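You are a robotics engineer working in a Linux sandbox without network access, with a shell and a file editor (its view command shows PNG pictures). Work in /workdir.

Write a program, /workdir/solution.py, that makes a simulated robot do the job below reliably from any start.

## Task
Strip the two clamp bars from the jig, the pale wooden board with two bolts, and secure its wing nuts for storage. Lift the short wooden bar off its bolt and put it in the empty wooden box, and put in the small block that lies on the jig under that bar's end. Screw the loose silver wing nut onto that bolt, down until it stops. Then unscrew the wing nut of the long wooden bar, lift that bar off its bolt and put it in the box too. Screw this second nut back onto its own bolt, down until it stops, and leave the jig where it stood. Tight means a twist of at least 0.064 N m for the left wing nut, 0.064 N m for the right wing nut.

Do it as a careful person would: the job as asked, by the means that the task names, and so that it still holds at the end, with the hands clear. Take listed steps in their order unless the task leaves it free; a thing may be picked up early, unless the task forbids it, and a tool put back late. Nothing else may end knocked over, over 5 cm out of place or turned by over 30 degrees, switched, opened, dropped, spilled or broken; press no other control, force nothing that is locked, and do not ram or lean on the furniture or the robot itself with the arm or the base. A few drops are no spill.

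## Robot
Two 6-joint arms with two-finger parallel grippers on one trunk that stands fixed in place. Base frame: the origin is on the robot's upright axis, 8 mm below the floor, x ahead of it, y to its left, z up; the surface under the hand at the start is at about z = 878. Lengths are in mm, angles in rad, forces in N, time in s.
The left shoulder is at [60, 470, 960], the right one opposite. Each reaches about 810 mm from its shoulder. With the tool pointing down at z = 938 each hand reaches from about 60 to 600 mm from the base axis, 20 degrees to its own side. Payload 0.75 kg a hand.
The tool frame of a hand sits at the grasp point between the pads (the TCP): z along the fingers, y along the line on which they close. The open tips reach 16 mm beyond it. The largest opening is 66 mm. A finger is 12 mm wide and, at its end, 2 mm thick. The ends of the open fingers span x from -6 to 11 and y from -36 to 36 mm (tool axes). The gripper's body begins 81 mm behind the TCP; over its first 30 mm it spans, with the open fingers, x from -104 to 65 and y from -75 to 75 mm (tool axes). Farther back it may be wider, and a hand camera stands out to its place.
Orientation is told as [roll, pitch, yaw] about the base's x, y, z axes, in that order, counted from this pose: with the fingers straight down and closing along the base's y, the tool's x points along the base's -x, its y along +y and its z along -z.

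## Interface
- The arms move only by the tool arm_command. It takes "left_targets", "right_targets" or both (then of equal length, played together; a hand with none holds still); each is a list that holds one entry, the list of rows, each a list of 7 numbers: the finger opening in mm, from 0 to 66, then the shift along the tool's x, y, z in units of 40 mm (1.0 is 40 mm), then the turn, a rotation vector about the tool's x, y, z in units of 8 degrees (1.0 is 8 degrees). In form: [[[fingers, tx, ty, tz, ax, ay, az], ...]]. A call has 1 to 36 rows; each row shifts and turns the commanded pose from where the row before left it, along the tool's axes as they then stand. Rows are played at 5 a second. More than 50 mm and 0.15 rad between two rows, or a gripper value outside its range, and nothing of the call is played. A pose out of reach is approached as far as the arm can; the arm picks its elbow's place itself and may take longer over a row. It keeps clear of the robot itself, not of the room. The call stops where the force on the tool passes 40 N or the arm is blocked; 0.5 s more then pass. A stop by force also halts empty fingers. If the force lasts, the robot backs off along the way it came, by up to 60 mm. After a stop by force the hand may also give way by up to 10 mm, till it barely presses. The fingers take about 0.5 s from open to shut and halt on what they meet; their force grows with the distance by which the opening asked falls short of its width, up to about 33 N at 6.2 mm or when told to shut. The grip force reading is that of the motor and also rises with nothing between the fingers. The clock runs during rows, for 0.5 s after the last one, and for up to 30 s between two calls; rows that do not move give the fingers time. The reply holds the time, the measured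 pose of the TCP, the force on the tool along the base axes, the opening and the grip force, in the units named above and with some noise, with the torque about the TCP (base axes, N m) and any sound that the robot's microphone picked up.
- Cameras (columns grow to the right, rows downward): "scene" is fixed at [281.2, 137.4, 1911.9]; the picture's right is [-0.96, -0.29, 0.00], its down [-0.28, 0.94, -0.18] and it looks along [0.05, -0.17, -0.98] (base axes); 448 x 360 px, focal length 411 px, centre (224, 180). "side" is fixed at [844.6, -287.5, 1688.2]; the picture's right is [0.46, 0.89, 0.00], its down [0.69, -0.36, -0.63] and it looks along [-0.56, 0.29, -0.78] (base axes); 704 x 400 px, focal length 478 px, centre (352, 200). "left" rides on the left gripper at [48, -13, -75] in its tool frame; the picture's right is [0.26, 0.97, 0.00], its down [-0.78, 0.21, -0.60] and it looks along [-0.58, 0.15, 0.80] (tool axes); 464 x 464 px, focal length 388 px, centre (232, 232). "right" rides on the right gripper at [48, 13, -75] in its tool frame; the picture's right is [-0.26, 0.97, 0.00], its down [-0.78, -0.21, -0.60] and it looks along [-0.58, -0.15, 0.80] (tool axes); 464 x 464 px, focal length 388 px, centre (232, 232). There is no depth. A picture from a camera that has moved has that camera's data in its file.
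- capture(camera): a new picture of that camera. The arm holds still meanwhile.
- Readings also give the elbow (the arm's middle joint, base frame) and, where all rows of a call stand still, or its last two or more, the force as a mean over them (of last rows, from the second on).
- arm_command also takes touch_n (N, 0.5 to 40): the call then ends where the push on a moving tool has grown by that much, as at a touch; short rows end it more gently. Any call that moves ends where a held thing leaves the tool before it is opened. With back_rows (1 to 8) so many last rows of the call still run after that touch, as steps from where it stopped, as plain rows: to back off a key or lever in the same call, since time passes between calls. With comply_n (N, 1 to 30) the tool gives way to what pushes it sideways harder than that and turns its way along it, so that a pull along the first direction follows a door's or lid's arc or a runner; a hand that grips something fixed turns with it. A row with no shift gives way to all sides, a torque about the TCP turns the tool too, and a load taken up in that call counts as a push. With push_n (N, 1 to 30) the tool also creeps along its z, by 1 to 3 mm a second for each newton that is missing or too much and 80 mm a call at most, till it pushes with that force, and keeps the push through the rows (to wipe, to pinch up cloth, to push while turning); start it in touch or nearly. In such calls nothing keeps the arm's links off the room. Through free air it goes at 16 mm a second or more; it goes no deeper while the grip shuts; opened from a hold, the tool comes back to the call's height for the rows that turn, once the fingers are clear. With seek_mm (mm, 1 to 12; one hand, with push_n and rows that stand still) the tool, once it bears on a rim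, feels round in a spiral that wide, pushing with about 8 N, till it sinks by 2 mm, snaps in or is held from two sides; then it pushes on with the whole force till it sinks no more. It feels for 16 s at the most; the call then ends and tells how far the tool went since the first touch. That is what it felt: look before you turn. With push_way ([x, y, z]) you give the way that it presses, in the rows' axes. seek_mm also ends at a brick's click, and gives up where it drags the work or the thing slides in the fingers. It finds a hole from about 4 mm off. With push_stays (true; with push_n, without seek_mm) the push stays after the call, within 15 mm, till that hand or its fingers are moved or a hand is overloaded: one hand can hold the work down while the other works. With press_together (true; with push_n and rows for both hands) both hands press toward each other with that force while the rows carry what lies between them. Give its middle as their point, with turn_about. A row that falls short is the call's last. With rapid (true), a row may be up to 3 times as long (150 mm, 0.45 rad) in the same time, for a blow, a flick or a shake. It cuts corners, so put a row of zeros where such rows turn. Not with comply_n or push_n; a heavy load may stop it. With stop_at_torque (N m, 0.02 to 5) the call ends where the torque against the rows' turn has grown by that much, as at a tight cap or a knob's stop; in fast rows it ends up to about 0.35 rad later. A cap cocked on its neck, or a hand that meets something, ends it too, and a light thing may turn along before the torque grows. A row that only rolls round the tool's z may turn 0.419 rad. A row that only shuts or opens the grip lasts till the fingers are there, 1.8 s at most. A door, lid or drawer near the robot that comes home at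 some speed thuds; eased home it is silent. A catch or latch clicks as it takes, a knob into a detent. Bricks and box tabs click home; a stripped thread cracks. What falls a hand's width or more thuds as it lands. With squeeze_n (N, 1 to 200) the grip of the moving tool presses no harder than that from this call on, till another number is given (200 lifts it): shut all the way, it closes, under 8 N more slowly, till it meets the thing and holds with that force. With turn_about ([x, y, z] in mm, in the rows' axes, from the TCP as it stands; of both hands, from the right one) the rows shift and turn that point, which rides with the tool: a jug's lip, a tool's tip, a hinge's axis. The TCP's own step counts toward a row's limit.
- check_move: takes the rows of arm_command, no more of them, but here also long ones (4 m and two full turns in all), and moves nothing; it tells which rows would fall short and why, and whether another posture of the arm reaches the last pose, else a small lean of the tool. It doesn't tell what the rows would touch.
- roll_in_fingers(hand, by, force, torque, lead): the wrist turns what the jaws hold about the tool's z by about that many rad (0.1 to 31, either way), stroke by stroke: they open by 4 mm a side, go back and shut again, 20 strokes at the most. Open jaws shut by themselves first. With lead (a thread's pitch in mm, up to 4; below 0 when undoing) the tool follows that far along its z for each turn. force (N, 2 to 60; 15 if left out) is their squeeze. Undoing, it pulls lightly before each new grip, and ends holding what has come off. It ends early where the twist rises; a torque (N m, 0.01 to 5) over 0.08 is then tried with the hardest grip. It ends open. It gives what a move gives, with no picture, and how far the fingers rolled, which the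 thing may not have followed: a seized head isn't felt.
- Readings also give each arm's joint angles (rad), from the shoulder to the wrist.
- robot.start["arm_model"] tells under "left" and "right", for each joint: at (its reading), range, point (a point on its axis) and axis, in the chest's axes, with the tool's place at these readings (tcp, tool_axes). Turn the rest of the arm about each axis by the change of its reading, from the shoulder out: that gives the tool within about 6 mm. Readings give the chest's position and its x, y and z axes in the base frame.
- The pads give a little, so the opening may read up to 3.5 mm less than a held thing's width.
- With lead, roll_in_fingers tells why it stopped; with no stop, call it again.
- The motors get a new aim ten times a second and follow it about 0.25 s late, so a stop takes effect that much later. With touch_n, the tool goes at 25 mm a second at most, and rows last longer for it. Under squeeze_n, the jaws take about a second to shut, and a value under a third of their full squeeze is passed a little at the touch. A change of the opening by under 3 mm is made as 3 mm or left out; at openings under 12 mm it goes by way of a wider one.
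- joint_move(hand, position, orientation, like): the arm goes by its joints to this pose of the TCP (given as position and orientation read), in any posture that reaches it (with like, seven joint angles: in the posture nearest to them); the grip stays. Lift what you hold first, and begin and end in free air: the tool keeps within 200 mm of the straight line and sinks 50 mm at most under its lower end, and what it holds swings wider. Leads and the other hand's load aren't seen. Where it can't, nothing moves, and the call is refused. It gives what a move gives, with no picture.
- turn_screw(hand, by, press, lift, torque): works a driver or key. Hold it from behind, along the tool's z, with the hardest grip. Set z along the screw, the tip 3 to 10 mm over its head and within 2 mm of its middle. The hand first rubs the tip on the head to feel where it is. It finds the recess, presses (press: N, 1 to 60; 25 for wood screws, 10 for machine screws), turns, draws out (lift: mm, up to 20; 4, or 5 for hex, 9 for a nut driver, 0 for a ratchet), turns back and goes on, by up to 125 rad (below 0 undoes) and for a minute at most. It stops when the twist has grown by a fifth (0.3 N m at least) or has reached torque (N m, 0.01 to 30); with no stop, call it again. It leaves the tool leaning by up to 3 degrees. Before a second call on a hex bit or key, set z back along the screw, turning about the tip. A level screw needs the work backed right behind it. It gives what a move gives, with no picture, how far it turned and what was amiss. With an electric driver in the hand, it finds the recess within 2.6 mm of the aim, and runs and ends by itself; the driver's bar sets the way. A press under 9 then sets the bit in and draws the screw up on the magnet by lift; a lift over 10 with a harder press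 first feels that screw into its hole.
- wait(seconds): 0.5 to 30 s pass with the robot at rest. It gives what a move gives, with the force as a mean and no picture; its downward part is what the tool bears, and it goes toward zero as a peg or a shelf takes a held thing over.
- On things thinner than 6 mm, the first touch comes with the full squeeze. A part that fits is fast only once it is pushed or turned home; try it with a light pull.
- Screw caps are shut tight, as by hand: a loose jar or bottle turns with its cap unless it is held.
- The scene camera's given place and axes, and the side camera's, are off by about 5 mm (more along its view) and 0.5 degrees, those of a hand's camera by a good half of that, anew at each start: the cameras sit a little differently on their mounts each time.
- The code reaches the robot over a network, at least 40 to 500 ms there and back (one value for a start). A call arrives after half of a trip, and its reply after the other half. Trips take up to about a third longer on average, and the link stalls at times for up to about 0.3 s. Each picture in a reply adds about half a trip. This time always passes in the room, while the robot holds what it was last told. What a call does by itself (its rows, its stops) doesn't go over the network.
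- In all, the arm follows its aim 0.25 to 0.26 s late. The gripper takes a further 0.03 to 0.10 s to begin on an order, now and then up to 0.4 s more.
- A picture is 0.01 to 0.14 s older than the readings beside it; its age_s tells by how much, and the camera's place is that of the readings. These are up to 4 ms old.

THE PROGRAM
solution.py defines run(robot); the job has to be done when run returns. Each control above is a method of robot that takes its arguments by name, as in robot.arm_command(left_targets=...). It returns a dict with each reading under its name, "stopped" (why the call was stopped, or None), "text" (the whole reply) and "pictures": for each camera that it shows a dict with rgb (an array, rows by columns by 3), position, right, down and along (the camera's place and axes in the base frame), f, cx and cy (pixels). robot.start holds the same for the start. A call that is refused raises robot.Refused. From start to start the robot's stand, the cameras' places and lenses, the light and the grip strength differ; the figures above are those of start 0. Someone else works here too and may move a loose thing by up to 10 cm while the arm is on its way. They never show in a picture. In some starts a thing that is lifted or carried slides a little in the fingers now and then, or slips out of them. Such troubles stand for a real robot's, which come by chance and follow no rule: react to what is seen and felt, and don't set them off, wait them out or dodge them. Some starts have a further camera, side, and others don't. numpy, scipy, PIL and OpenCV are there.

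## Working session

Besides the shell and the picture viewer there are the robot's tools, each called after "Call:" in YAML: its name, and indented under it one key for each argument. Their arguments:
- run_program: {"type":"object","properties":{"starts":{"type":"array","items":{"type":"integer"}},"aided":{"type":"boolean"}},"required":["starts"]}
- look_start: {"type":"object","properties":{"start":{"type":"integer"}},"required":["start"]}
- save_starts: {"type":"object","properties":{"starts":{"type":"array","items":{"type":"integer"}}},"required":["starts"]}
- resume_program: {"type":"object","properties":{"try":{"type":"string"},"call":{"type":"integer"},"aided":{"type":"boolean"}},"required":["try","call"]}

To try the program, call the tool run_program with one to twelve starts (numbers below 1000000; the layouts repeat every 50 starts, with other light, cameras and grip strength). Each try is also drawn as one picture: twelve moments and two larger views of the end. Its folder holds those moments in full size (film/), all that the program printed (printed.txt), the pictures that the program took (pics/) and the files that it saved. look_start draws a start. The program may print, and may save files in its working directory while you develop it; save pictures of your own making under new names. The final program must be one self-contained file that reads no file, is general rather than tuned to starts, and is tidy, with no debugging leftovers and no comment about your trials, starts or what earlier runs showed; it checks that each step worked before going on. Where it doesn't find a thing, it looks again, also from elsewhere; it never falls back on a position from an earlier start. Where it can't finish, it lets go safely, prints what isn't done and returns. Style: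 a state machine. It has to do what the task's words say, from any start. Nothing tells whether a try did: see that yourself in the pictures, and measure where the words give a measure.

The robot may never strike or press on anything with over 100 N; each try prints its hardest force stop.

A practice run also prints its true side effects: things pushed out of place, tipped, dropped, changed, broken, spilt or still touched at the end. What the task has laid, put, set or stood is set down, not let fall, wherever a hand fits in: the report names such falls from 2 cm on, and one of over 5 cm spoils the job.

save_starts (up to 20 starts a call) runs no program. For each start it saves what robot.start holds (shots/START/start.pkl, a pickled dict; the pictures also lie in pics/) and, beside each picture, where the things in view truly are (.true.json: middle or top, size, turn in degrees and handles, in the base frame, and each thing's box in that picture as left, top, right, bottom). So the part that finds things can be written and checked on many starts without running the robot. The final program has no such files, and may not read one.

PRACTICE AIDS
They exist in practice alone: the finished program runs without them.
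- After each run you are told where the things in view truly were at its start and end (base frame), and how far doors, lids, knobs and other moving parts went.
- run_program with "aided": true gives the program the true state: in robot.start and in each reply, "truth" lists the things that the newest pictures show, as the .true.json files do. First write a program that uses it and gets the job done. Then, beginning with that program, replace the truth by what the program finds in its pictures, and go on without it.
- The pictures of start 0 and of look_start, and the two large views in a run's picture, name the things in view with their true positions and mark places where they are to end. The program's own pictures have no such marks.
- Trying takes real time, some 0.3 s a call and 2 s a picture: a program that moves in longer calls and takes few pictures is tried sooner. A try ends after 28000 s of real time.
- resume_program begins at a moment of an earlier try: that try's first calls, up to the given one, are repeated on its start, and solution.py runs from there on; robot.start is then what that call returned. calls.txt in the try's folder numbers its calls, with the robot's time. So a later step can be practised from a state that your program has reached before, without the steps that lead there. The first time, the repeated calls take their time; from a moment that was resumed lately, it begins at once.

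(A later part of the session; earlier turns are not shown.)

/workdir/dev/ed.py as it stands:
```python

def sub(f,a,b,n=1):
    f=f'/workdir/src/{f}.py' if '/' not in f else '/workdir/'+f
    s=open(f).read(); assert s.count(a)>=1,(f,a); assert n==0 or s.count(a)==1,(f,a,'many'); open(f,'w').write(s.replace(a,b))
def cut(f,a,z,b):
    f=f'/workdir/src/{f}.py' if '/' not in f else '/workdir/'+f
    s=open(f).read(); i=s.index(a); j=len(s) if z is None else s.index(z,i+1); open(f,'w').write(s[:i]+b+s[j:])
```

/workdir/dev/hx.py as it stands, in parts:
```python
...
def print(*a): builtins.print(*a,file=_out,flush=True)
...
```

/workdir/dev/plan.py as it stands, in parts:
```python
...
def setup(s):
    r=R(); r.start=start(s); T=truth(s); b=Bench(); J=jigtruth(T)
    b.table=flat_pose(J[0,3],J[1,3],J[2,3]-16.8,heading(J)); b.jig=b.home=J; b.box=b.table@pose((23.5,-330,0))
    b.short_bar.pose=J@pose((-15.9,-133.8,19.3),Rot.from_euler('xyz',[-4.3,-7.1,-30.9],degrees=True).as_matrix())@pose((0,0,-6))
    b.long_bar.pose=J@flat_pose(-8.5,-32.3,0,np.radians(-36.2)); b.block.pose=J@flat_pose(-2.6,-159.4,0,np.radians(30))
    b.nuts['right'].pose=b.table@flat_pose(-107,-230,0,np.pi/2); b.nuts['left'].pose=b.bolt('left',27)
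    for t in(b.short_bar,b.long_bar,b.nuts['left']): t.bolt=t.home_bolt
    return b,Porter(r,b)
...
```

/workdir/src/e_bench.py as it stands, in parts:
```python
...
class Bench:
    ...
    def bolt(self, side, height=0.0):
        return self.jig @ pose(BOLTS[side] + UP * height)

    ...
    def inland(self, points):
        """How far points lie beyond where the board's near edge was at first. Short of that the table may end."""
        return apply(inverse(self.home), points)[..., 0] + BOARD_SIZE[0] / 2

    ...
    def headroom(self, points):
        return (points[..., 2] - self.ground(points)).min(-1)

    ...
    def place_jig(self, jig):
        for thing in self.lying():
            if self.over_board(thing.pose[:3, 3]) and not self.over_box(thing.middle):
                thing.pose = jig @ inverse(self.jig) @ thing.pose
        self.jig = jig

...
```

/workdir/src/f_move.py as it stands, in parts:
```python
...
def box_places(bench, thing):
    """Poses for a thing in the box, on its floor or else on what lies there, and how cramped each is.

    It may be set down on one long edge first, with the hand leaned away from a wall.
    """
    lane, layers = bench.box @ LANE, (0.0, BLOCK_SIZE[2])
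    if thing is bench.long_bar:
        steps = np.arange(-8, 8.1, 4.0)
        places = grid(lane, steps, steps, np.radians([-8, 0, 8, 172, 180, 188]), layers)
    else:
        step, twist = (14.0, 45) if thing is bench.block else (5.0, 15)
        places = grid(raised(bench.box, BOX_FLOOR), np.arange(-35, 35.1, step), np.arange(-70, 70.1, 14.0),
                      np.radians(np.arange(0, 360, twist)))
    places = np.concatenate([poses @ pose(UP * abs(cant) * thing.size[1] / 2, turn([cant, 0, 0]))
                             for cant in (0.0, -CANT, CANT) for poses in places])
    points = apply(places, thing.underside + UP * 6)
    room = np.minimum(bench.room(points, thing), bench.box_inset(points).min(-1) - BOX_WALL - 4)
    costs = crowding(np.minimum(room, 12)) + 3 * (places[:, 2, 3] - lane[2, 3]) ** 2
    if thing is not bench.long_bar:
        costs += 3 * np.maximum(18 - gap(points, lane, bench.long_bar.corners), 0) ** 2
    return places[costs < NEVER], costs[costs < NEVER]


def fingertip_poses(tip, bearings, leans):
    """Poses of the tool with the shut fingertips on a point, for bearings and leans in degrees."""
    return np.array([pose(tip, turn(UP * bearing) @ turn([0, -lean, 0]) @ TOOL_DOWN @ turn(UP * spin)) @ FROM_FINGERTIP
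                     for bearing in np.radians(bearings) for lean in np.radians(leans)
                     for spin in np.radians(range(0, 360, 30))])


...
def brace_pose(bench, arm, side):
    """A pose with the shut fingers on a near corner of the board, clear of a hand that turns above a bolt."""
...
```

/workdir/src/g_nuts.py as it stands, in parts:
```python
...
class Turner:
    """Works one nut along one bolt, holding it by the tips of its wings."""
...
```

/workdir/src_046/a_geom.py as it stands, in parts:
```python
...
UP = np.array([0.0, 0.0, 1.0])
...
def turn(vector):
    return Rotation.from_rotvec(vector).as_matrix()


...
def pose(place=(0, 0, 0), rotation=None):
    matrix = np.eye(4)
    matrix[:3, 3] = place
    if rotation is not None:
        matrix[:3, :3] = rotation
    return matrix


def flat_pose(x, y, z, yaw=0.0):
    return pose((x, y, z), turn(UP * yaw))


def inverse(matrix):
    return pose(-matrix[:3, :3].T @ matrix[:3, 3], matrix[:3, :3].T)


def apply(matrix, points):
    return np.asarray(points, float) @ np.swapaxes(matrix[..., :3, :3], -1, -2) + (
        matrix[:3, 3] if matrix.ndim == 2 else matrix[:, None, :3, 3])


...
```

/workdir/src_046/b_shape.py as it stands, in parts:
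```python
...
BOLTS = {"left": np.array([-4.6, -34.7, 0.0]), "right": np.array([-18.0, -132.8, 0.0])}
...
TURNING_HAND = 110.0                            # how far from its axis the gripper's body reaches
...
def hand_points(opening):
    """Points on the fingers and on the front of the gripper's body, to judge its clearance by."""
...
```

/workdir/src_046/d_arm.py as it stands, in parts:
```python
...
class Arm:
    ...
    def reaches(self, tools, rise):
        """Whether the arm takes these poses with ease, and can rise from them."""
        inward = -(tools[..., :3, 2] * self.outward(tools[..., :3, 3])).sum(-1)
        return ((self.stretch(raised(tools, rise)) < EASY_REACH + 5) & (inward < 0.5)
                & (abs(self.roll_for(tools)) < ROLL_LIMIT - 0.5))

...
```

```bash
cd /workdir && for s in 651 630; do grep -B24 -A14 "has turned" runs/048_start$s/out.txt | cut -c1-170; echo; done
```

```text
  75 jig  m0.22 s0.94 v0.31 (-6,-1,0.2 y6) jig -5,-1,0 y6 t5
  76 again long bar  m0.52 s0.69 v1.00 e2,-0,-0 t5
  77 again long bar  m0.43 s0.87 v0.66 e3,-0,-1 t5
799/1288 picked long bar l -40.0  26.7 [10.5  0.  18.8] jig -5,2,0 y6 t5
  78 held  m0.37 s0.79 v0.61 [ 9.6  0.2 19.2] -37 e0,-3,-2 t1
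809/1303 released; fell 18.0 believed 0.0 e0,-3,3 t0 jig -5,2,0 y6 t5
  79 box  m0.47 s0.71 v1.00 [-8.4  0.9  2.7]
  80 again long bar  m0.73 s0.92 v1.00 e-8,-3,3 t0
== 813/1313 real 1421 cpu 143 screw_down left
  81 jig  m0.25 s0.96 v0.34 (-6,3,0.1 y6) jig -5,2,0 y6 t5
  82 again left wing nut  m0.42 s0.68 v1.00 e0,0,0 t5
  83 again left wing nut  m0.44 s0.65 v1.00 e-1,1,1 t5
828/1335 picked left wing nut l 0.0  28.2 [ 0.2  0.  19.9] jig -5,2,0 y6 t5
830/1343 brace None jig -5,2,0 y6 t5
  84 jig  m0.14 s0.87 v0.20 (-6,2,-0.2 y6) jig -5,2,0 y6 t5
  85 held  m0.43 s0.70 v0.87 [-0.1 -0.3 20.3] 0 e0,0,-0 t6
  86 jig  m0.13 s0.89 v0.19 (-6,2,-0.2 y6) jig -5,2,0 y6 t5
  87 held  m0.44 s0.70 v0.87 [-0.  -0.4 20.3] 0 e1,0,0 t6
  88 jig  m0.05 s0.73 v0.10 (-6,4,0.2 y6) jig -4,-1,0 y6 t5
  free False 89 m0.049 s0.71 13.8 nut 69.6 T54 r20 t5 jig -6,-2,17 y7 t5
  90 983/1591  h36.4>36.6 T37 r127 t5 [-1.8  0.5 17.1] LttttLtt jig -11,0,0 y5 t5
  91 993/1608  h35.4>35.4 T35 r150 t5 [-1.5 -0.4 15. ]  jig -4,-1,0 y-6 t5
  92 1007/1630  h34.2>34.0 T34 r158 t5 [-1.9 -0.4 17.2] L jig -3,2,0 y-11 t5
  93 1017/1647  h32.8>33.1 T33 r176 t5 [-0.2  1.7 17.7]  jig 5,-3,0 y-27 t5
setback while trying to screw the second nut back down: the jig has turned with the nut
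== 1017/1647 real 1733 cpu 171 screw_down left
  94 jig  m0.24 s0.95 v0.33 (5,-3,0.7 y-27) jig 5,-3,0 y-27 t5
1029/1674 swung 14 jig -37,4,0 y-15 t5
  95 jig  m0.19 s0.90 v0.29 (-37,2,0.1 y-15) jig -37,4,0 y-15 t5
  96 jig  m0.09 s0.89 v0.14 (-38,3,-0.1 y-14) jig -37,4,0 y-15 t5
1042/1695 dragged l l [46. -3.] jig 2,0,0 y-15 t5
  97 jig  m0.22 s0.95 v0.31 (1,-1,0.5 y-15) jig 2,0,0 y-15 t5
1054/1716 swung 14 jig -42,-2,0 y-3 t5
  98 jig  m0.18 s0.88 v0.29 (-42,-4,-0.0 y-2) jig -42,-2,0 y-3 t5
  99 jig  m0.11 s0.94 v0.15 (-43,-2,-0.3 y-2) jig -42,-2,0 y-3 t5
1070/1739 dragged l l [43.  4.] jig -8,1,0 y2 t5
  100 jig  m0.24 s0.91 v0.35 (-8,0,0.1 y2) jig -8,1,0 y2 t5
1080/1757 brace ('right', array([-0.1,  1.6, 14.9]), array([ -71.8, -158.9,    2.8])) jig -8,1,0 y2 t5
  101 1143/1843  h28.2>28.3 T28 r310 t5 [-1.2 -1.2 21.1] LLLttLtt jig -9,2,0 y2 t5

  61 lying long bar  m0.44 s0.83 v0.69 ; m0.32 s0.44 v0.92 e3,2,1 t5
  62 again long bar  m0.53 s0.78 v0.90 e3,1,1 t5
  63 again long bar  m0.56 s0.68 v1.00 e-1,1,0 t5
  64 again long bar  m0.38 s0.83 v0.69 e2,2,0 t5
749/1154 picked long bar l -35.0  26.9 [ 6.6  0.  20.9] jig -8,7,0 y4 t5
  65 held  m0.52 s0.87 v0.69 [ 5.9  0.2 21.8] -33 e1,-3,-1 t2
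763/1176 released; fell 10.0 believed 0.0 e2,-3,-0 t0 jig -8,7,0 y4 t5
  66 box  m0.44 s0.65 v1.00 [-10.6  -0.6  -0.3]
  67 again long bar  m0.71 s0.90 v1.00 e-11,-4,0 t0
== 768/1187 real 1462 cpu 159 screw_down left
  68 jig  m0.25 s0.93 v0.35 (-8,7,-0.0 y4) jig -8,7,0 y4 t5
  69 again left wing nut  m0.38 s0.57 v1.00 e-1,0,1 t5
  70 again left wing nut  m0.44 s0.63 v1.00 e-1,1,2 t5
782/1207 picked left wing nut l 0.0  28.3 [-0.8  0.  21.2] jig -8,7,0 y4 t5
784/1215 brace None jig -8,7,0 y4 t5
  71 jig  m0.16 s0.90 v0.22 (-10,7,-0.2 y4) jig -8,7,0 y4 t5
  72 held  m0.44 s0.66 v0.88 [-1.  -0.2 22.1] 0 e-2,-0,0 t6
  73 jig  m0.15 s0.92 v0.21 (-9,7,-0.3 y4) jig -8,7,0 y4 t5
  74 held  m0.43 s0.65 v0.88 [-1.  -0.3 22.3] -0 e-1,-0,0 t6
  75 jig  m0.06 s0.69 v0.10 (-10,5,0.1 y4) jig -8,4,0 y4 t5
  free False 76 m0.054 s0.77 10.7 nut 64.5 T54 r203 t5 jig -10,2,12 y4 t5
  77 809/1245  h53.0>53.3 T53 r203 t5 [ 6.  -3.5 24.4] LttLttLL jig -11,3,0 y4 t5
  78 935/1447  h36.1>35.7 T36 r225 t5 [-1.5 -1.1 16. ] Lt jig -12,0,0 y1 t5
  79 945/1463  h34.5>36.2 T34 r227 t5 [ 0.3 -1.2 12.9]  jig -12,0,0 y1 t5
setback while trying to screw the second nut back down: the jig has turned with the nut
== 945/1463 real 1742 cpu 187 screw_down left
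  80 jig  m0.01 s0.08 v0.46 ; m0.34 s0.88 v0.53 (-12,-0,0.5 y1) jig -12,0,0 y1 t5
956/1493 brace ('right', array([-2.1,  0.2, 14.4]), array([ -72.2, -158.4,   -1.9])) jig -11,1,0 y1 t5
  81 1051/1611  h28.0>28.0 T27 r69 t5 [-0.   1.  20.3] Ltt jig -10,3,0 y1 t5
  82 1068/1629  h27.4>27.5 T27 r259 t5 [-0.6 -0.7 20.9]  jig -9,2,0 y1 t5
  83 1085/1646  h26.9>27.4 T26 r88 t5 [ 0.6 -0.2 21. ]  jig -9,3,0 y1 t5
  84 1102/1664  h26.8>26.6 T26 r279 t5 [-0.2 -0.7 21.4]  jig -9,3,0 y1 t5
  85 1110/1672  h26.5>26.2 T26 r253 t5 [-0.2 -0.2 21.6]  jig -10,3,0 y1 t5
   TIGHT 1110/1672 T26 r253 t5 h26.2 0 1 1 0 -0 2 6 6 7 7 | 62 3 1 0 -2 14 10 16 12 16 18 20 25
== 1110/1672 real 1954 cpu 207 restore_jig None
  86 jig  m0.23 s0.93 v0.32 (-10,2,0.3 y1) jig -10,3,0 y1 t5
  87 jig  m0.14 s0.92 v0.18 (-11,3,-0.1 y1) jig -10,3,0 y1 t5
1125/1697 dragged l l [10. -2.] jig -6,-1,0 y2 t5
  88 jig  m0.22 s0.90 v0.33 (-6,-0,0.2 y1) jig -6,-1,0 y2 t5
```

```bash
cd /workdir/dev; cat > br2.py <<'EOF'
from plan import *
def info(bench,arm,side,rise):
    edges = apply(bench.jig, [[(x, y, 0) for x in range(-76, -30, 6)] for y in (-163, 140)])
    tips = [edge[np.argmax(bench.inland(edge) > -12)] for edge in edges]
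    tools = np.concatenate([fingertip_poses(tip, range(-90, 91, 15), range(10, 51, 10)) for tip in tips])
    tools = tools[arm.reaches(tools, rise)]
    if not len(tools): return 'none'
    hand = hand_points(0); points = apply(tools, hand)
    away = np.linalg.norm(apply(inverse(bench.bolt(side)), points)[..., :2], axis=-1).min(-1) - TURNING_HAND
    room = np.minimum(bench.room(points), bench.headroom(points[:, hand[:, 2] < -20]) - 10)
    i=np.minimum(away,room).argmax(); return f'{len(tools)}:{away[i]:.0f},{room[i]:.0f}'
for s in (1,30,17,0,15,3,16):
    b,P=setup(s); b.short_bar.pose=b.block.pose=b.long_bar.pose=None; b.nuts['right'].pose=b.bolt('right',27); t=Turner(P,'left'); H=t.jig_place; o=[]
    for y in (-6,-3,0,3,6,10):
        pv=apply(H,BOLTS['left']); b.place_jig(pose(pv,turn(UP*np.radians(y)))@pose(-pv)@H)
        for a in (0,1.57):
            b.nuts['right'].pose=b.bolt('right',27)@flat_pose(0,0,0,a)
            o.append(info(b,[a for a in P.arms if a is not t.arm][0],'left',75))
        o.append('|')
    print(s,t.arm.side,*o)
EOF
python br2.py; grep -c "brace None" ../runs/04[678]*/out.txt | grep -v ":0"; grep -h -c "brace (" ../runs/04[678]*/out.txt | paste -sd+ | bc
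```

```text
1 left 205:23,19 205:23,19 | 208:21,19 208:21,19 | 209:20,19 209:20,19 | 211:18,19 211:18,19 | 211:16,18 211:16,18 | 203:20,14 203:20,14 |
30 left 227:23,19 227:23,19 | 228:21,19 228:21,19 | 229:19,19 229:19,19 | 230:23,18 230:23,18 | 231:21,16 231:21,16 | 234:20,14 234:20,14 |
17 left 228:23,19 228:23,19 | 230:21,19 230:21,19 | 232:19,19 232:19,19 | 232:22,18 232:22,18 | 234:21,16 234:21,16 | 234:19,14 234:19,14 |
0 left 426:21,19 426:21,19 | 427:19,19 427:19,19 | 428:24,19 428:24,19 | 425:17,18 425:17,18 | 423:20,16 423:20,16 | 422:18,14 422:18,14 |
15 left 244:21,21 244:20,19 | 251:23,20 251:23,20 | 258:25,21 258:25,20 | 262:27,20 262:27,20 | 265:21,20 265:21,20 | 271:26,19 271:26,19 |
3 left 407:20,19 407:20,19 | 415:25,19 415:25,19 | 423:23,19 423:23,19 | 428:21,18 428:21,18 | 430:19,16 430:19,16 | 429:15,14 429:15,14 |
16 left 553:21,19 553:21,19 | 552:20,19 552:20,19 | 550:25,19 550:25,19 | 550:18,18 550:18,18 | 567:20,16 567:20,16 | 568:19,14 568:19,14 |
../runs/046_start502/out.txt:1
../runs/046_start506/out.txt:1
../runs/046_start508/out.txt:1
../runs/046_start510/out.txt:2
../runs/046_start512/out.txt:1
../runs/046_start517/out.txt:1
../runs/046_start570/out.txt:2
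../runs/047_start324/out.txt:1
../runs/047_start506/out.txt:1
../runs/047_start601/out.txt:1
../runs/047_start603/out.txt:1
../runs/047_start607/out.txt:7
../runs/047_start613/out.txt:1
../runs/047_start621/out.txt:1
../runs/047_start622/out.txt:1
../runs/047_start640/out.txt:1
../runs/048_start604/out.txt:1
../runs/048_start614/out.txt:1
../runs/048_start620/out.txt:1
../runs/048_start630/out.txt:2
../runs/048_start651/out.txt:4
../runs/048_start653/out.txt:1
../runs/048_start657/out.txt:2bash: bc: command not found
```

```bash
cd /workdir; for f in runs/04[678]*/out.txt; do awk -v f=${f:5:12} '/^==/{s=$(NF-1)" "$NF} /brace None/{print f,s}' $f; done | sort | uniq -c | awk '{print $2,$3,$4,$1}' | grep left; grep -B2 -A1 "brace None" runs/047_start607/out.txt | cut -c1-120 | tail -12
```

```text
046_start510 screw_down left 1
046_start570 screw_down left 1
047_start607 screw_down left 3
047_start607 unscrew left 1
048_start630 screw_down left 1
048_start651 screw_down left 1
048_start651 unscrew left 1
924/1622 brace None jig 4,-13,0 y7 t5
  85 jig  m0.12 s0.76 v0.20 (4,-14,-0.3 y7) jig 4,-13,0 y7 t5
--
  90 again left wing nut  m0.41 s0.66 v1.00 e-0,-1,1 t5
949/1663 picked left wing nut l 0.0  28.1 [-0.8  0.  19.4] jig 4,-13,0 y7 t5
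951/1672 brace None jig 4,-13,0 y7 t5
  91 jig  m0.12 s0.73 v0.20 (4,-14,-0.2 y7) jig 4,-13,0 y7 t5
--
  96 again left wing nut  m0.41 s0.56 v1.00 e0,-1,1 t5
977/1714 picked left wing nut l 0.0  28.1 [ 0.5  0.  19.3] jig 4,-13,0 y7 t5
979/1722 brace None jig 4,-13,0 y7 t5
  97 jig  m0.13 s0.73 v0.20 (4,-14,-0.3 y7) jig 4,-13,0 y7 t5
```

```bash
cd /workdir && cat > dev/p16.py <<'EOF'
from ed import *
sub('f_move','''    room = np.minimum(bench.room(points), bench.headroom(points[:, hand[:, 2] < -20]) - 10)''',
'''    room = np.minimum(bench.room(points) + 8, bench.headroom(points[:, hand[:, 2] < -20]) - 10)''')
sub('f_move','+ 3 * (places[:, 2, 3] - lane[2, 3]) ** 2','+ (places[:, 2, 3] - lane[2, 3]) ** 3 / 1.5')
EOF
cd dev && python p16.py && cat > br3.py <<'EOF'
from plan import *
for s in (1,7,0,15,3,16):
  for side in('left','right'):
    b,P=setup(s); b.short_bar.pose=b.block.pose=None; b.nuts['right'].pose=b.bolt('right',27); t=Turner(P,side); H=t.jig_place; o=[]
    for y,dy in ((-6,0),(0,0),(6,0),(10,0),(0,-13),(7,-13)):
        pv=apply(H,BOLTS['left']); b.place_jig(pose(pv+(0,dy,0),turn(UP*np.radians(y)))@pose(-pv)@H)
        p=brace_pose(b,[a for a in P.arms if a is not t.arm][0],side)
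        if p is None: o.append('None'); continue
        h=apply(p,hand_points(0)); l=apply(inverse(b.jig)@p,(3,0,16))
        o.append(f"({l[0]:.0f},{l[1]:.0f}) l{np.degrees(np.arccos(-p[2,2])):.0f} r{b.room(h):.0f} a{np.linalg.norm(apply(inverse(b.bolt(side)),h)[:,:2],axis=1).min()-110:.0f}")
    print(s,side,t.arm.side,' | '.join(o))
EOF
python br3.py
```

```text
1 left left (-76,-163) l40 r18 a24 | (-76,-163) l40 r23 a20 | (-76,-163) l40 r14 a21 | (-76,-163) l40 r10 a20 | (-76,-163) l40 r25 a20 | (-76,-163) l40 r12 a20
1 right left None | None | None | None | None | None
7 left left (-76,-163) l40 r21 a21 | (-76,-163) l40 r20 a25 | (-76,-163) l40 r9 a21 | (-76,-163) l40 r13 a18 | (-76,-163) l40 r19 a25 | (-76,-163) l40 r9 a21
7 right left None | None | None | None | None | None
0 left left (-76,-163) l40 r21 a21 | (-76,-163) l40 r21 a24 | (-76,-163) l40 r9 a21 | (-76,-163) l40 r13 a18 | (-76,-163) l40 r20 a24 | (-76,-163) l40 r9 a20
0 right left None | None | None | None | None | None
15 left left (-40,-163) l40 r21 a21 | (-52,-163) l40 r23 a25 | (-64,-163) l40 r26 a21 | (-76,-163) l40 r17 a19 | (-52,-163) l40 r13 a25 | (-70,-163) l40 r28 a24
15 right right (-70,140) l10 r59 a84 | (-52,140) l10 r63 a83 | (-34,140) l10 r72 a82 | (-76,140) l10 r53 a54 | (-52,140) l10 r63 a83 | (-34,140) l10 r73 a81
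3 left left (-76,-163) l40 r26 a20 | (-76,-163) l40 r21 a23 | (-76,-163) l40 r11 a20 | (-76,-163) l40 r9 a17 | (-76,-163) l40 r21 a23 | (-76,-163) l40 r9 a19
3 right left None | None | None | None | None | None
16 left left (-76,-163) l40 r21 a21 | (-76,-163) l40 r19 a25 | (-76,-163) l40 r9 a21 | (-76,-163) l40 r13 a19 | (-76,-163) l40 r19 a25 | (-76,-163) l40 r9 a21
16 right right (-76,140) l10 r52 a57 | (-76,140) l10 r68 a100 | (-76,140) l10 r53 a55 | (-70,140) l10 r58 a76 | (-76,140) l10 r68 a100 | (-76,140) l10 r52 a56
```

```bash
cd /workdir/dev; export OMP_NUM_THREADS=1; (python plan2.py "[(-12,2,90)]" 15 1 17 20 42 > /tmp/l1.txt & python plan2.py "[(-12,2,90)]" 30 46 28 10 23 > /tmp/l2.txt; wait); cat /tmp/l1.txt /tmp/l2.txt; cd ..; awk 'length>120{print FILENAME": "FNR}' src/*.py; cat src/[a-z]_*.py > solution.py; python -m pyflakes solution.py 2>&1 | head; python -c "import solution"; cp -r src src_049
```

```text
(-12, 2, 90)
15 | r-35 <20,42,9- y90 w30,19 n78 h6> | r10 <35,-56,8- y90 w18,39 n28 h13> | l0 r-35 <-20,2,190 y98 w18,24 n9 h6>
1 | l-25 <25,42,9- y90 w25,19 n74 h3> | l-5 r-15 <35,-42,8- y90 w18,53 n14 h6> | l5 r-20 <-20,-2,9+ y90 w30,25 n16 h4>
17 | l-25 <25,42,9- y90 w25,19 n74 h3> | l-5 r-10 <35,-42,8- y90 w18,53 n14 h8> | l5 r-15 <-20,6,50 y98 w18,20 n13 h3>
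20 | l-5 r-25 <25,42,9- y90 w25,19 n89 h4> | l-10 r-20 <35,-56,50 y90 w18,39 n28 h6> | l5 r-25 <-20,6,50 y98 w18,20 n13 h3>
42 | l-5 r-10 <30,42,9- y90 w20,19 n76 h10> | l-5 r-5 <35,-56,50 y90 w18,39 n28 h12> | l5 r-10 <-16,-6,50 y90 w33,21 n17 h6>
(-12, 2, 90)
30 | l-25 <25,42,9- y90 w25,19 n74 h3> | l-5 r-10 <35,-42,8- y90 w18,53 n14 h8> | l5 r-15 <-20,6,50 y98 w18,20 n13 h3>
46 | l-25 <25,42,9- y90 w25,19 n74 h3> | l-5 r-10 <35,-42,8- y90 w18,53 n14 h8> | l5 r-15 <-20,6,50 y98 w18,20 n13 h3>
28 | l-5 r-15 <30,42,9- y90 w20,19 n76 h8> | l-5 r15 <35,-56,8- y90 w18,39 n28 h12> | l5 r-15 <-16,-6,50 y90 w34,21 n17 h5>
10 | l-5 r-10 <30,42,9- y90 w20,19 n76 h10> | l-10 r10 <35,-56,8- y90 w18,39 n28 h13> | l5 r-10 <-16,-6,50 y90 w33,21 n17 h6>
23 | l-20 r-20 <35,42,9- y90 w15,19 n86 h4> | r-5 <35,-56,50 y90 w17,39 n28 h12> | l0 r-25 <-16,10,50 y98 w22,16 n15 h6>
python3.13: No module named pyflakes
```

Call:
run_program:
  starts: [700,702,705,708,709,711,717,726,727,733,738,745]

```text
start 700: the program ran to its end; ended at 1799 s after 1129 calls; force stops 0; side effects: none; picture: runs/049_start700/film.png
truly, at the start (base frame, mm): short hold-down bar middle [405.0, 2.0, 912.0], turned -34.0 degrees; kit box top [435.0, -195.0, 883.0], turned -93.0 degrees; heel block middle [418.0, -24.0, 901.0], turned -62.0 degrees; small parts jig middle [427.0, 135.0, 912.0], turned -93.0 degrees; long hold-down bar middle [418.0, 104.0, 900.0], turned -39.0 degrees; left wing nut middle [420.0, 101.0, 928.0], turned -93.0 degrees; right wing nut middle [310.0, -90.0, 886.0], turned -93.0 degrees; kit box middle [435.0, -195.0, 908.0], turned -93.0 degrees; pine offcut middle [574.0, -270.0, 888.0], turned -128.0 degrees; pine offcut middle [580.0, -317.0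, 885.0], turned -11.0 degrees
truly, at the end (base frame, mm): short hold-down bar middle [462.0, -237.0, 889.0], turned -92.0 degrees; kit box top [434.0, -195.0, 883.0], turned -93.0 degrees; heel block middle [472.0, -137.0, 890.0], turned 87.0 degrees; small parts jig middle [429.0, 138.0, 912.0], turned -90.0 degrees; long hold-down bar middle [419.0, -176.0, 889.0], turned -92.0 degrees; kit box middle [434.0, -195.0, 908.0], turned -93.0 degrees; left wing nut middle [423.0, 104.0, 928.0], turned 10.0 degrees; pine offcut middle [569.0, -362.0, 885.0], turned -136.0 degrees; pine offcut middle [580.0, -317.0, 885.0], turned -11.0 degrees; pine offcut middle [574.0, -270.0, 888.0], turned -128.0 degrees; sanding block middle [570.0, -542.0, 893.0], turned -85.0 degrees; right wing nut middle [409.0, 6.0, 927.0], turned -112.0 degrees
truly, parts that move: top table drawer slides from 0 (shut) to 380 (open) mm: 54.3 at the start, 54.3 to 54.3 on the way, 54.3 at the end

start 702: the program ran to its end; ended at 2049 s after 1256 calls; force stops 1, the hardest at 40 N; side effects: none; picture: runs/049_start702/film.png
truly, at the start (base frame, mm): short hold-down bar middle [428.0, 16.0, 897.0], turned -26.0 degrees; kit box top [486.0, -176.0, 868.0], turned -85.0 degrees; heel block middle [445.0, -8.0, 887.0], turned -54.0 degrees; small parts jig middle [431.0, 150.0, 898.0], turned -85.0 degrees; long hold-down bar middle [427.0, 118.0, 885.0], turned -31.0 degrees; right wing nut middle [347.0, -89.0, 871.0], turned -85.0 degrees; left wing nut middle [429.0, 115.0, 914.0], turned -85.0 degrees; kit box middle [486.0, -176.0, 893.0], turned -85.0 degrees; pine offcut middle [636.0, -232.0, 871.0], turned -120.0 degrees
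truly, at the end (base frame, mm): short hold-down bar middle [516.0, -215.0, 874.0], turned -87.0 degrees; kit box top [486.0, -176.0, 868.0], turned -85.0 degrees; heel block middle [509.0, -113.0, 876.0], turned -85.0 degrees; small parts jig middle [429.0, 151.0, 898.0], turned -86.0 degrees; long hold-down bar middle [470.0, -169.0, 874.0], turned 96.0 degrees; kit box middle [486.0, -176.0, 893.0], turned -85.0 degrees; left wing nut middle [425.0, 116.0, 914.0], turned 6.0 degrees; pine offcut middle [642.0, -322.0, 871.0], turned -128.0 degrees; right wing nut middle [418.0, 17.0, 913.0], turned -41.0 degrees; pine offcut middle [646.0, -276.0, 871.0], turned -3.0 degrees; pine offcut middle [636.0, -232.0, 871.0], turned -120.0 degrees

start 705: the program ran to its end; ended at 1955 s after 1279 calls; force stops 0; side effects: none; picture: runs/049_start705/film.png
truly, at the start (base frame, mm): short hold-down bar middle [381.0, 12.0, 898.0], turned -35.0 degrees; kit box top [408.0, -186.0, 869.0], turned -93.0 degrees; heel block middle [393.0, -14.0, 888.0], turned -63.0 degrees; small parts jig middle [404.0, 145.0, 899.0], turned -93.0 degrees; long hold-down bar middle [395.0, 113.0, 886.0], turned -40.0 degrees; right wing nut middle [284.0, -78.0, 872.0], turned -93.0 degrees; left wing nut middle [396.0, 111.0, 915.0], turned -93.0 degrees; kit box middle [408.0, -186.0, 894.0], turned -93.0 degrees; pine offcut middle [547.0, -264.0, 871.0], turned -128.0 degrees; pine offcut middle [551.0, -310.0, 871.0], turned -12.0 degrees; pine offcut middle [539.0, -354.0, 871.0], turned -137.0 degrees
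truly, at the end (base frame, mm): short hold-down bar middle [431.0, -227.0, 875.0], turned -92.0 degrees; kit box top [406.0, -185.0, 869.0], turned -93.0 degrees; heel block middle [439.0, -129.0, 876.0], turned -92.0 degrees; small parts jig middle [397.0, 146.0, 899.0], turned -91.0 degrees; long hold-down bar middle [385.0, -178.0, 875.0], turned 87.0 degrees; kit box middle [406.0, -185.0, 894.0], turned -93.0 degrees; left wing nut middle [390.0, 111.0, 915.0], turned -2.0 degrees; pine offcut middle [551.0, -310.0, 871.0], turned -12.0 degrees; pine offcut middle [547.0, -264.0, 871.0], turned -128.0 degrees; sanding block middle [537.0, -534.0, 879.0], turned -85.0 degrees; right wing nut middle [375.0, 13.0, 914.0], turned 155.0 degrees
truly, parts that move: mitre gauge head turns from 0 (shut) to 60 (open) degrees: -0 at the start, -0 to -0 on the way, -0 at the end; mitre lock knob turns from 0 (shut) to 120 (open) degrees: -0 at the start, -0 to -0 on the way, -0 at the end
setback while trying to screw the second nut back down: the left wing nut sits askew in the hand

start 708: the program ran to its end; ended at 1800 s after 1178 calls; force stops 0; side effects: none; picture: runs/049_start708/film.png
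truly, at the start (base frame, mm): short hold-down bar middle [399.0, 19.0, 908.0], turned -35.0 degrees; kit box top [426.0, -179.0, 879.0], turned -94.0 degrees; heel block middle [411.0, -7.0, 898.0], turned -63.0 degrees; small parts jig middle [423.0, 152.0, 909.0], turned -94.0 degrees; long hold-down bar middle [413.0, 120.0, 896.0], turned -40.0 degrees; left wing nut middle [415.0, 118.0, 925.0], turned -94.0 degrees; right wing nut middle [302.0, -71.0, 882.0], turned -94.0 degrees; kit box middle [426.0, -179.0, 904.0], turned -94.0 degrees; pine offcut middle [567.0, -255.0, 885.0], turned 141.0 degrees; pine offcut middle [569.0, -303.0, 881.0], turned -12.0 degrees
truly, at the end (base frame, mm): short hold-down bar middle [452.0, -223.0, 885.0], turned -95.0 degrees; kit box top [425.0, -179.0, 879.0], turned -93.0 degrees; heel block middle [461.0, -136.0, 886.0], turned -93.0 degrees; small parts jig middle [417.0, 151.0, 909.0], turned -92.0 degrees; long hold-down bar middle [405.0, -170.0, 885.0], turned 87.0 degrees; kit box middle [425.0, -179.0, 904.0], turned -93.0 degrees; left wing nut middle [410.0, 117.0, 925.0], turned 32.0 degrees; pine offcut middle [557.0, -347.0, 881.0], turned -137.0 degrees; pine offcut middle [569.0, -303.0, 881.0], turned -12.0 degrees; pine offcut middle [567.0, -255.0, 885.0], turned 141.0 degrees; sanding block middle [555.0, -528.0, 889.0], turned -86.0 degrees; right wing nut middle [394.0, 19.0, 924.0], turned 135.0 degrees
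setback while trying to screw the second nut back down: the left wing nut is not where it should be on its bolt

start 709: the program ran to its end; ended at 1873 s after 1209 calls; force stops 0; side effects: none; picture: runs/049_start709/film.png
truly, at the start (base frame, mm): short hold-down bar middle [419.0, 22.0, 904.0], turned -26.0 degrees; kit box top [474.0, -170.0, 875.0], turned -85.0 degrees; heel block middle [435.0, -2.0, 894.0], turned -55.0 degrees; small parts jig middle [423.0, 157.0, 905.0], turned -85.0 degrees; long hold-down bar middle [418.0, 124.0, 892.0], turned -31.0 degrees; right wing nut middle [336.0, -81.0, 878.0], turned -85.0 degrees; left wing nut middle [420.0, 122.0, 921.0], turned -85.0 degrees; kit box middle [474.0, -170.0, 900.0], turned -85.0 degrees; pine offcut middle [621.0, -226.0, 880.0], turned -120.0 degrees
truly, at the end (base frame, mm): short hold-down bar middle [506.0, -209.0, 881.0], turned -84.0 degrees; kit box top [473.0, -170.0, 875.0], turned -85.0 degrees; heel block middle [500.0, -110.0, 883.0], turned -175.0 degrees; small parts jig middle [419.0, 156.0, 905.0], turned -86.0 degrees; long hold-down bar middle [452.0, -156.0, 881.0], turned -85.0 degrees; left wing nut middle [416.0, 121.0, 921.0], turned 54.0 degrees; kit box middle [473.0, -170.0, 900.0], turned -85.0 degrees; right wing nut middle [410.0, 22.0, 920.0], turned -58.0 degrees; pine offcut middle [629.0, -317.0, 878.0], turned -128.0 degrees; pine offcut middle [634.0, -272.0, 878.0], turned -4.0 degrees; pine offcut middle [621.0, -226.0, 880.0], turned -120.0 degrees
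setback while trying to put the short bar in the box: the short bar slipped out of the hand

start 711: the program ran to its end; ended at 2117 s after 1134 calls; force stops 1, the hardest at 40 N; side effects: none; picture: runs/049_start711/film.png
truly, at the start (base frame, mm): short hold-down bar middle [366.0, -13.0, 897.0], turned -29.0 degrees; kit box top [411.0, -208.0, 868.0], turned -88.0 degrees; heel block middle [381.0, -38.0, 886.0], turned -58.0 degrees; small parts jig middle [378.0, 121.0, 898.0], turned -88.0 degrees; long hold-down bar middle [371.0, 89.0, 885.0], turned -34.0 degrees; left wing nut middle [373.0, 86.0, 914.0], turned -88.0 degrees; right wing nut middle [278.0, -112.0, 871.0], turned -88.0 degrees; kit box middle [411.0, -208.0, 893.0], turned -88.0 degrees; pine offcut middle [558.0, -274.0, 870.0], turned -123.0 degrees; pine offcut middle [565.0, -318.0, 870.0], turned -7.0 degrees
truly, at the end (base frame, mm): short hold-down bar middle [440.0, -246.0, 874.0], turned 92.0 degrees; kit box top [411.0, -208.0, 868.0], turned -88.0 degrees; heel block middle [442.0, -149.0, 875.0], turned -87.0 degrees; small parts jig middle [376.0, 122.0, 898.0], turned -89.0 degrees; long hold-down bar middle [393.0, -202.0, 874.0], turned 92.0 degrees; kit box middle [411.0, -208.0, 893.0], turned -88.0 degrees; left wing nut middle [371.0, 88.0, 913.0], turned 5.0 degrees; pine offcut middle [558.0, -364.0, 870.0], turned -131.0 degrees; pine offcut middle [565.0, -318.0, 870.0], turned -7.0 degrees; pine offcut middle [558.0, -274.0, 870.0], turned -123.0 degrees; right wing nut middle [360.0, -11.0, 912.0], turned -129.0 degrees; sanding block middle [572.0, -543.0, 878.0], turned -80.0 degrees

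start 717: the program ran to its end; ended at 1646 s after 1078 calls; force stops 0; side effects: none; picture: runs/049_start717/film.png
truly, at the start (base frame, mm): short hold-down bar middle [389.0, 96.0, 909.0], turned -24.0 degrees; kit box top [451.0, -94.0, 880.0], turned -83.0 degrees; heel block middle [406.0, 72.0, 898.0], turned -53.0 degrees; small parts jig middle [388.0, 231.0, 910.0], turned -83.0 degrees; long hold-down bar middle [385.0, 198.0, 897.0], turned -29.0 degrees; left wing nut middle [387.0, 196.0, 926.0], turned -83.0 degrees; right wing nut middle [310.0, -10.0, 883.0], turned -83.0 degrees; kit box middle [451.0, -94.0, 905.0], turned -83.0 degrees; pine offcut middle [600.0, -144.0, 885.0], turned -118.0 degrees; pine offcut middle [614.0, -193.0, 885.0], turned -2.0 degrees; pine offcut middle [611.0, -235.0, 882.0], turned -126.0 degrees
truly, at the end (base frame, mm): short hold-down bar middle [467.0, -51.0, 886.0], turned -82.0 degrees; kit box top [451.0, -94.0, 880.0], turned -83.0 degrees; heel block middle [488.0, -131.0, 887.0], turned -84.0 degrees; small parts jig middle [394.0, 230.0, 910.0], turned -83.0 degrees; long hold-down bar middle [430.0, -94.0, 886.0], turned -75.0 degrees; left wing nut middle [392.0, 195.0, 926.0], turned 59.0 degrees; right wing nut middle [392.0, 96.0, 924.0], turned 135.0 degrees; kit box middle [451.0, -94.0, 905.0], turned -83.0 degrees; pine offcut middle [611.0, -235.0, 882.0], turned -126.0 degrees; sanding block middle [641.0, -413.0, 890.0], turned -75.0 degrees; pine offcut middle [614.0, -193.0, 885.0], turned -2.0 degrees

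start 726: the program ran to its end; ended at 1895 s after 1178 calls; force stops 0; side effects: none; picture: runs/049_start726/film.png
truly, at the start (base frame, mm): short hold-down bar middle [389.0, -35.0, 895.0], turned -35.0 degrees; kit box top [417.0, -233.0, 866.0], turned -93.0 degrees; heel block middle [402.0, -61.0, 885.0], turned -63.0 degrees; small parts jig middle [413.0, 98.0, 896.0], turned -93.0 degrees; long hold-down bar middle [403.0, 66.0, 883.0], turned -40.0 degrees; right wing nut middle [292.0, -126.0, 869.0], turned -93.0 degrees; left wing nut middle [405.0, 63.0, 912.0], turned -93.0 degrees; kit box middle [417.0, -233.0, 891.0], turned -93.0 degrees; pine offcut middle [556.0, -311.0, 868.0], turned -128.0 degrees; pine offcut middle [560.0, -357.0, 868.0], turned -12.0 degrees; pine offcut middle [546.0, -399.0, 871.0], turned -137.0 degrees
truly, at the end (base frame, mm): short hold-down bar middle [445.0, -273.0, 872.0], turned -93.0 degrees; kit box top [416.0, -233.0, 866.0], turned -93.0 degrees; heel block middle [452.0, -175.0, 873.0], turned -93.0 degrees; small parts jig middle [410.0, 98.0, 896.0], turned -92.0 degrees; long hold-down bar middle [397.0, -229.0, 872.0], turned 95.0 degrees; kit box middle [416.0, -233.0, 891.0], turned -93.0 degrees; pine offcut middle [546.0, -399.0, 871.0], turned -137.0 degrees; pine offcut middle [560.0, -357.0, 868.0], turned -12.0 degrees; pine offcut middle [556.0, -311.0, 868.0], turned -128.0 degrees; left wing nut middle [403.0, 64.0, 912.0], turned -1.0 degrees; right wing nut middle [386.0, -34.0, 911.0], turned -108.0 degrees; sanding block middle [547.0, -581.0, 876.0], turned -85.0 degrees
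setback while trying to screw the second nut back down: the left wing nut sits askew in the hand

start 727: the program ran to its end; ended at 1776 s after 1182 calls; force stops 0; side effects: none; picture: runs/049_start727/film.png
truly, at the start (base frame, mm): short hold-down bar middle [344.0, 1.0, 898.0], turned -33.0 degrees; kit box top [376.0, -196.0, 869.0], turned -92.0 degrees; heel block middle [357.0, -25.0, 888.0], turned -62.0 degrees; small parts jig middle [363.0, 135.0, 899.0], turned -92.0 degrees; long hold-down bar middle [355.0, 103.0, 886.0], turned -38.0 degrees; left wing nut middle [356.0, 100.0, 915.0], turned -92.0 degrees; right wing nut middle [249.0, -92.0, 872.0], turned -92.0 degrees; kit box middle [376.0, -196.0, 894.0], turned -92.0 degrees; pine offcut middle [518.0, -270.0, 872.0], turned -127.0 degrees; pine offcut middle [523.0, -315.0, 872.0], turned -11.0 degrees; pine offcut middle [511.0, -358.0, 874.0], turned -135.0 degrees
truly, at the end (base frame, mm): short hold-down bar middle [405.0, -242.0, 875.0], turned -95.0 degrees; kit box top [376.0, -196.0, 869.0], turned -92.0 degrees; heel block middle [415.0, -156.0, 877.0], turned -93.0 degrees; small parts jig middle [363.0, 135.0, 899.0], turned -93.0 degrees; long hold-down bar middle [365.0, -190.0, 875.0], turned 88.0 degrees; kit box middle [376.0, -196.0, 894.0], turned -92.0 degrees; left wing nut middle [355.0, 101.0, 915.0], turned -3.0 degrees; pine offcut middle [511.0, -358.0, 874.0], turned -135.0 degrees; pine offcut middle [523.0, -315.0, 872.0], turned -11.0 degrees; pine offcut middle [518.0, -270.0, 872.0], turned -127.0 degrees; sanding block middle [516.0, -540.0, 879.0], turned -84.0 degrees; right wing nut middle [336.0, 4.0, 914.0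], turned -67.0 degrees

start 733: the program ran to its end; ended at 2174 s after 1230 calls; force stops 0; side effects: none; picture: runs/049_start733/film.png
truly, at the start (base frame, mm): short hold-down bar middle [385.0, 25.0, 900.0], turned -30.0 degrees; kit box top [430.0, -170.0, 870.0], turned -88.0 degrees; heel block middle [400.0, -1.0, 889.0], turned -58.0 degrees; small parts jig middle [397.0, 159.0, 900.0], turned -88.0 degrees; long hold-down bar middle [390.0, 127.0, 887.0], turned -35.0 degrees; left wing nut middle [392.0, 124.0, 916.0], turned -88.0 degrees; right wing nut middle [297.0, -74.0, 874.0], turned -88.0 degrees; kit box middle [430.0, -170.0, 895.0], turned -88.0 degrees; pine offcut middle [576.0, -236.0, 873.0], turned -123.0 degrees; pine offcut middle [584.0, -281.0, 873.0], turned -7.0 degrees; pine offcut middle [579.0, -322.0, 880.0], turned 138.0 degrees
truly, at the end (base frame, mm): short hold-down bar middle [462.0, -213.0, 877.0], turned -86.0 degrees; kit box top [430.0, -172.0, 870.0], turned -89.0 degrees; heel block middle [463.0, -113.0, 878.0], turned -88.0 degrees; small parts jig middle [391.0, 158.0, 900.0], turned -87.0 degrees; long hold-down bar middle [415.0, -171.0, 877.0], turned -80.0 degrees; left wing nut middle [386.0, 124.0, 916.0], turned 27.0 degrees; kit box middle [430.0, -172.0, 895.0], turned -89.0 degrees; pine offcut middle [579.0, -322.0, 880.0], turned 138.0 degrees; pine offcut middle [584.0, -281.0, 873.0], turned -7.0 degrees; pine offcut middle [576.0, -236.0, 873.0], turned -123.0 degrees; right wing nut middle [378.0, 25.0, 915.0], turned 129.0 degrees; sanding block middle [590.0, -506.0, 880.0], turned -80.0 degrees
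truly, parts that move: mitre gauge head turns from 0 (shut) to 60 (open) degrees: -0 at the start, -0 to -0 on the way, -0 at the end; mitre lock knob turns from 0 (shut) to 120 (open) degrees: -0 at the start, -0 to -0 on the way, -0 at the end

start 738: the program ran to its end; ended at 1967 s after 1232 calls; force stops 0; side effects: none; picture: runs/049_start738/film.png
truly, at the start (base frame, mm): short hold-down bar middle [377.0, -42.0, 913.0], turned -34.0 degrees; kit box top [406.0, -240.0, 884.0], turned -93.0 degrees; heel block middle [390.0, -69.0, 902.0], turned -63.0 degrees; small parts jig middle [399.0, 91.0, 913.0], turned -93.0 degrees; long hold-down bar middle [390.0, 59.0, 901.0], turned -39.0 degrees; left wing nut middle [392.0, 56.0, 929.0], turned -93.0 degrees; right wing nut middle [281.0, -134.0, 887.0], turned -93.0 degrees; kit box middle [406.0, -240.0, 909.0], turned -93.0 degrees; pine offcut middle [544.0, -315.0, 889.0], turned -128.0 degrees; pine offcut middle [551.0, -362.0, 886.0], turned -12.0 degrees
truly, at the end (base frame, mm): short hold-down bar middle [435.0, -280.0, 890.0], turned -93.0 degrees; kit box top [403.0, -240.0, 884.0], turned -93.0 degrees; heel block middle [446.0, -180.0, 891.0], turned -91.0 degrees; small parts jig middle [394.0, 91.0, 913.0], turned -93.0 degrees; long hold-down bar middle [396.0, -220.0, 890.0], turned -92.0 degrees; kit box middle [403.0, -240.0, 909.0], turned -93.0 degrees; pine offcut middle [540.0, -407.0, 886.0], turned -136.0 degrees; pine offcut middle [551.0, -362.0, 886.0], turned -12.0 degrees; pine offcut middle [544.0, -315.0, 889.0], turned -128.0 degrees; left wing nut middle [386.0, 56.0, 929.0], turned 14.0 degrees; right wing nut middle [368.0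, -41.0, 928.0], turned -138.0 degrees; sanding block middle [540.0, -587.0, 894.0], turned -85.0 degrees
truly, parts that move: mitre gauge head turns from 0 (shut) to 60 (open) degrees: -0 at the start, -0 to -0 on the way, -0 at the end

start 745: the program ran to its end; ended at 1781 s after 1207 calls; force stops 0; side effects: none; picture: runs/049_start745/film.png
truly, at the start (base frame, mm): short hold-down bar middle [377.0, 5.0, 911.0], turned -32.0 degrees; kit box top [413.0, -192.0, 882.0], turned -91.0 degrees; heel block middle [390.0, -21.0, 900.0], turned -61.0 degrees; small parts jig middle [395.0, 138.0, 911.0], turned -91.0 degrees; long hold-down bar middle [387.0, 106.0, 898.0], turned -37.0 degrees; right wing nut middle [284.0, -90.0, 885.0], turned -91.0 degrees; left wing nut middle [388.0, 104.0, 927.0], turned -91.0 degrees; kit box middle [413.0, -192.0, 907.0], turned -91.0 degrees; pine offcut middle [556.0, -264.0, 884.0], turned -126.0 degrees; pine offcut middle [561.0, -313.0, 886.0], turned -10.0 degrees; pine offcut middle [552.0, -354.0, 884.0], turned -134.0 degrees
truly, at the end (base frame, mm): short hold-down bar middle [445.0, -149.0, 888.0], turned 89.0 degrees; kit box top [411.0, -192.0, 882.0], turned -91.0 degrees; heel block middle [443.0, -263.0, 889.0], turned -91.0 degrees; small parts jig middle [391.0, 139.0, 911.0], turned -89.0 degrees; long hold-down bar middle [397.0, -192.0, 888.0], turned -98.0 degrees; kit box middle [411.0, -192.0, 907.0], turned -91.0 degrees; left wing nut middle [385.0, 104.0, 927.0], turned 4.0 degrees; pine offcut middle [552.0, -354.0, 884.0], turned -134.0 degrees; pine offcut middle [561.0, -313.0, 886.0], turned -10.0 degrees; pine offcut middle [556.0, -264.0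, 884.0], turned -126.0 degrees; sanding block middle [558.0, -534.0, 892.0], turned -83.0 degrees; right wing nut middle [374.0, 6.0, 926.0], turned 112.0 degrees
setback while trying to screw the loose nut down: the fingers did not close on the right wing nut
setback while trying to screw the loose nut down: the right wing nut sits askew in the hand
```

View /workdir/runs/049_start708/film.png

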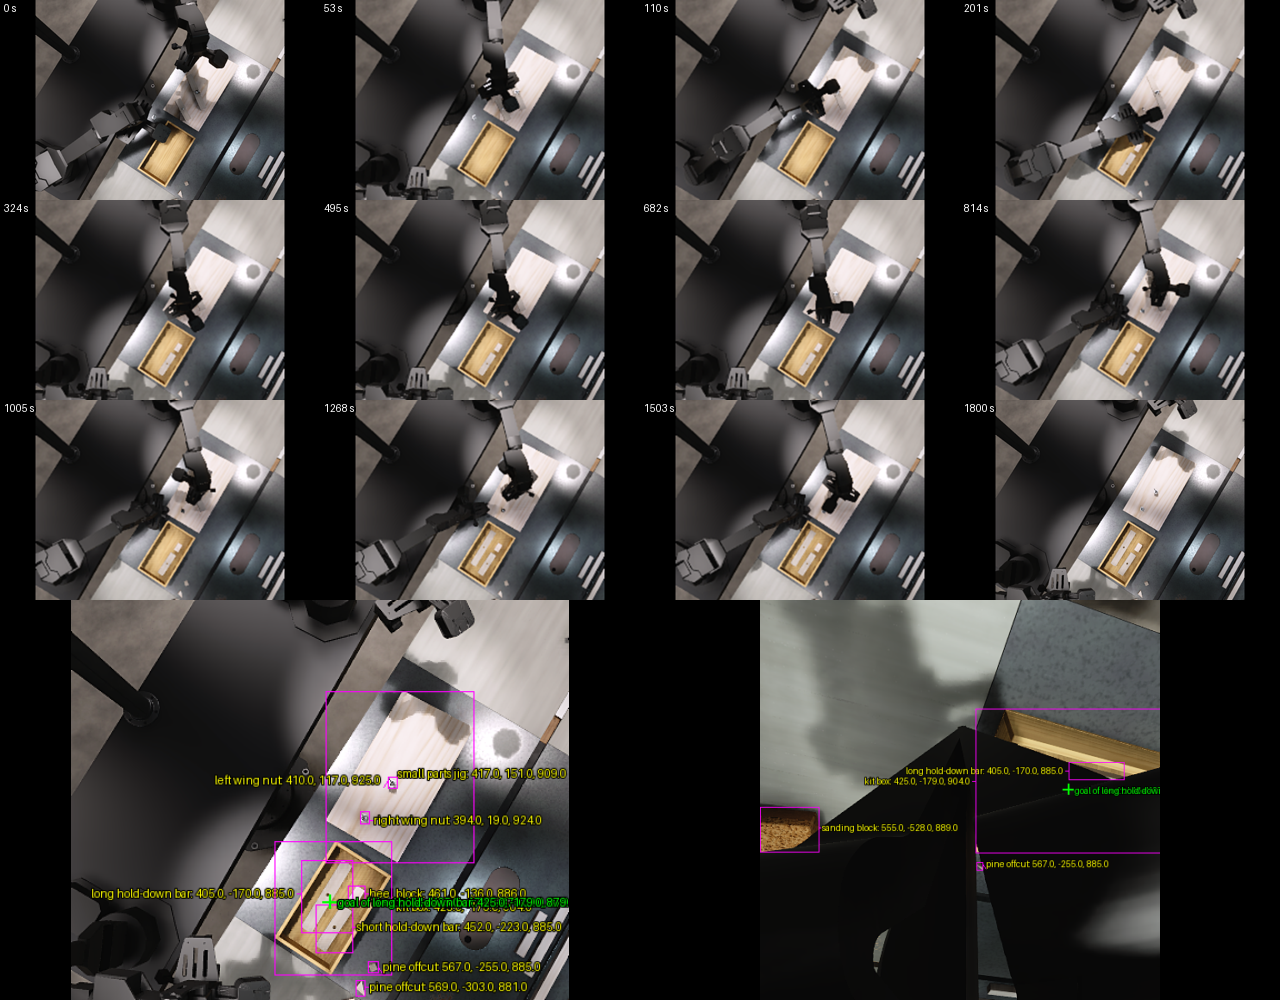

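```bash
cd /workdir; head -40 solution.py; grep -n -i -E "truth|open\(|pickle|debug|trial|start [0-9]|TODO" solution.py; wc solution.py; cmp solution.py <(cat src/[a-z]_*.py) && echo same
```

```text
"""Strips the two clamp bars from the jig, puts them in the box, and screws both wing nuts down.

Things are found by laying their shapes on the edges of a picture. Arm moves a hand to true poses, Bench keeps
track of what lies where, Porter carries things, Turner works a nut along its bolt, and Job is the state machine.
"""

import copy
from collections import Counter
from enum import Enum
from itertools import cycle

import cv2
import numpy as np
from scipy.ndimage import map_coordinates
from scipy.spatial import ConvexHull
from scipy.spatial.transform import Rotation

# ---------------------------------------------------------------- geometry
# Lengths are in mm and angles in rad. A pose is a 4 x 4 matrix.

UP = np.array([0.0, 0.0, 1.0])
SIDES = np.array([(1, 0), (-1, 0), (0, 1), (0, -1)])


def unit(vector):
    return vector / np.maximum(np.linalg.norm(vector, axis=-1, keepdims=True), 1e-12)


def wrap(angle, period=2 * np.pi):
    return (angle + period / 2) % period - period / 2


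def turn(vector):
    return Rotation.from_rotvec(vector).as_matrix()


def turn_vector(rotation):
    return Rotation.from_matrix(rotation).as_rotvec()


  2120  12448 106330 solution.py
same
```

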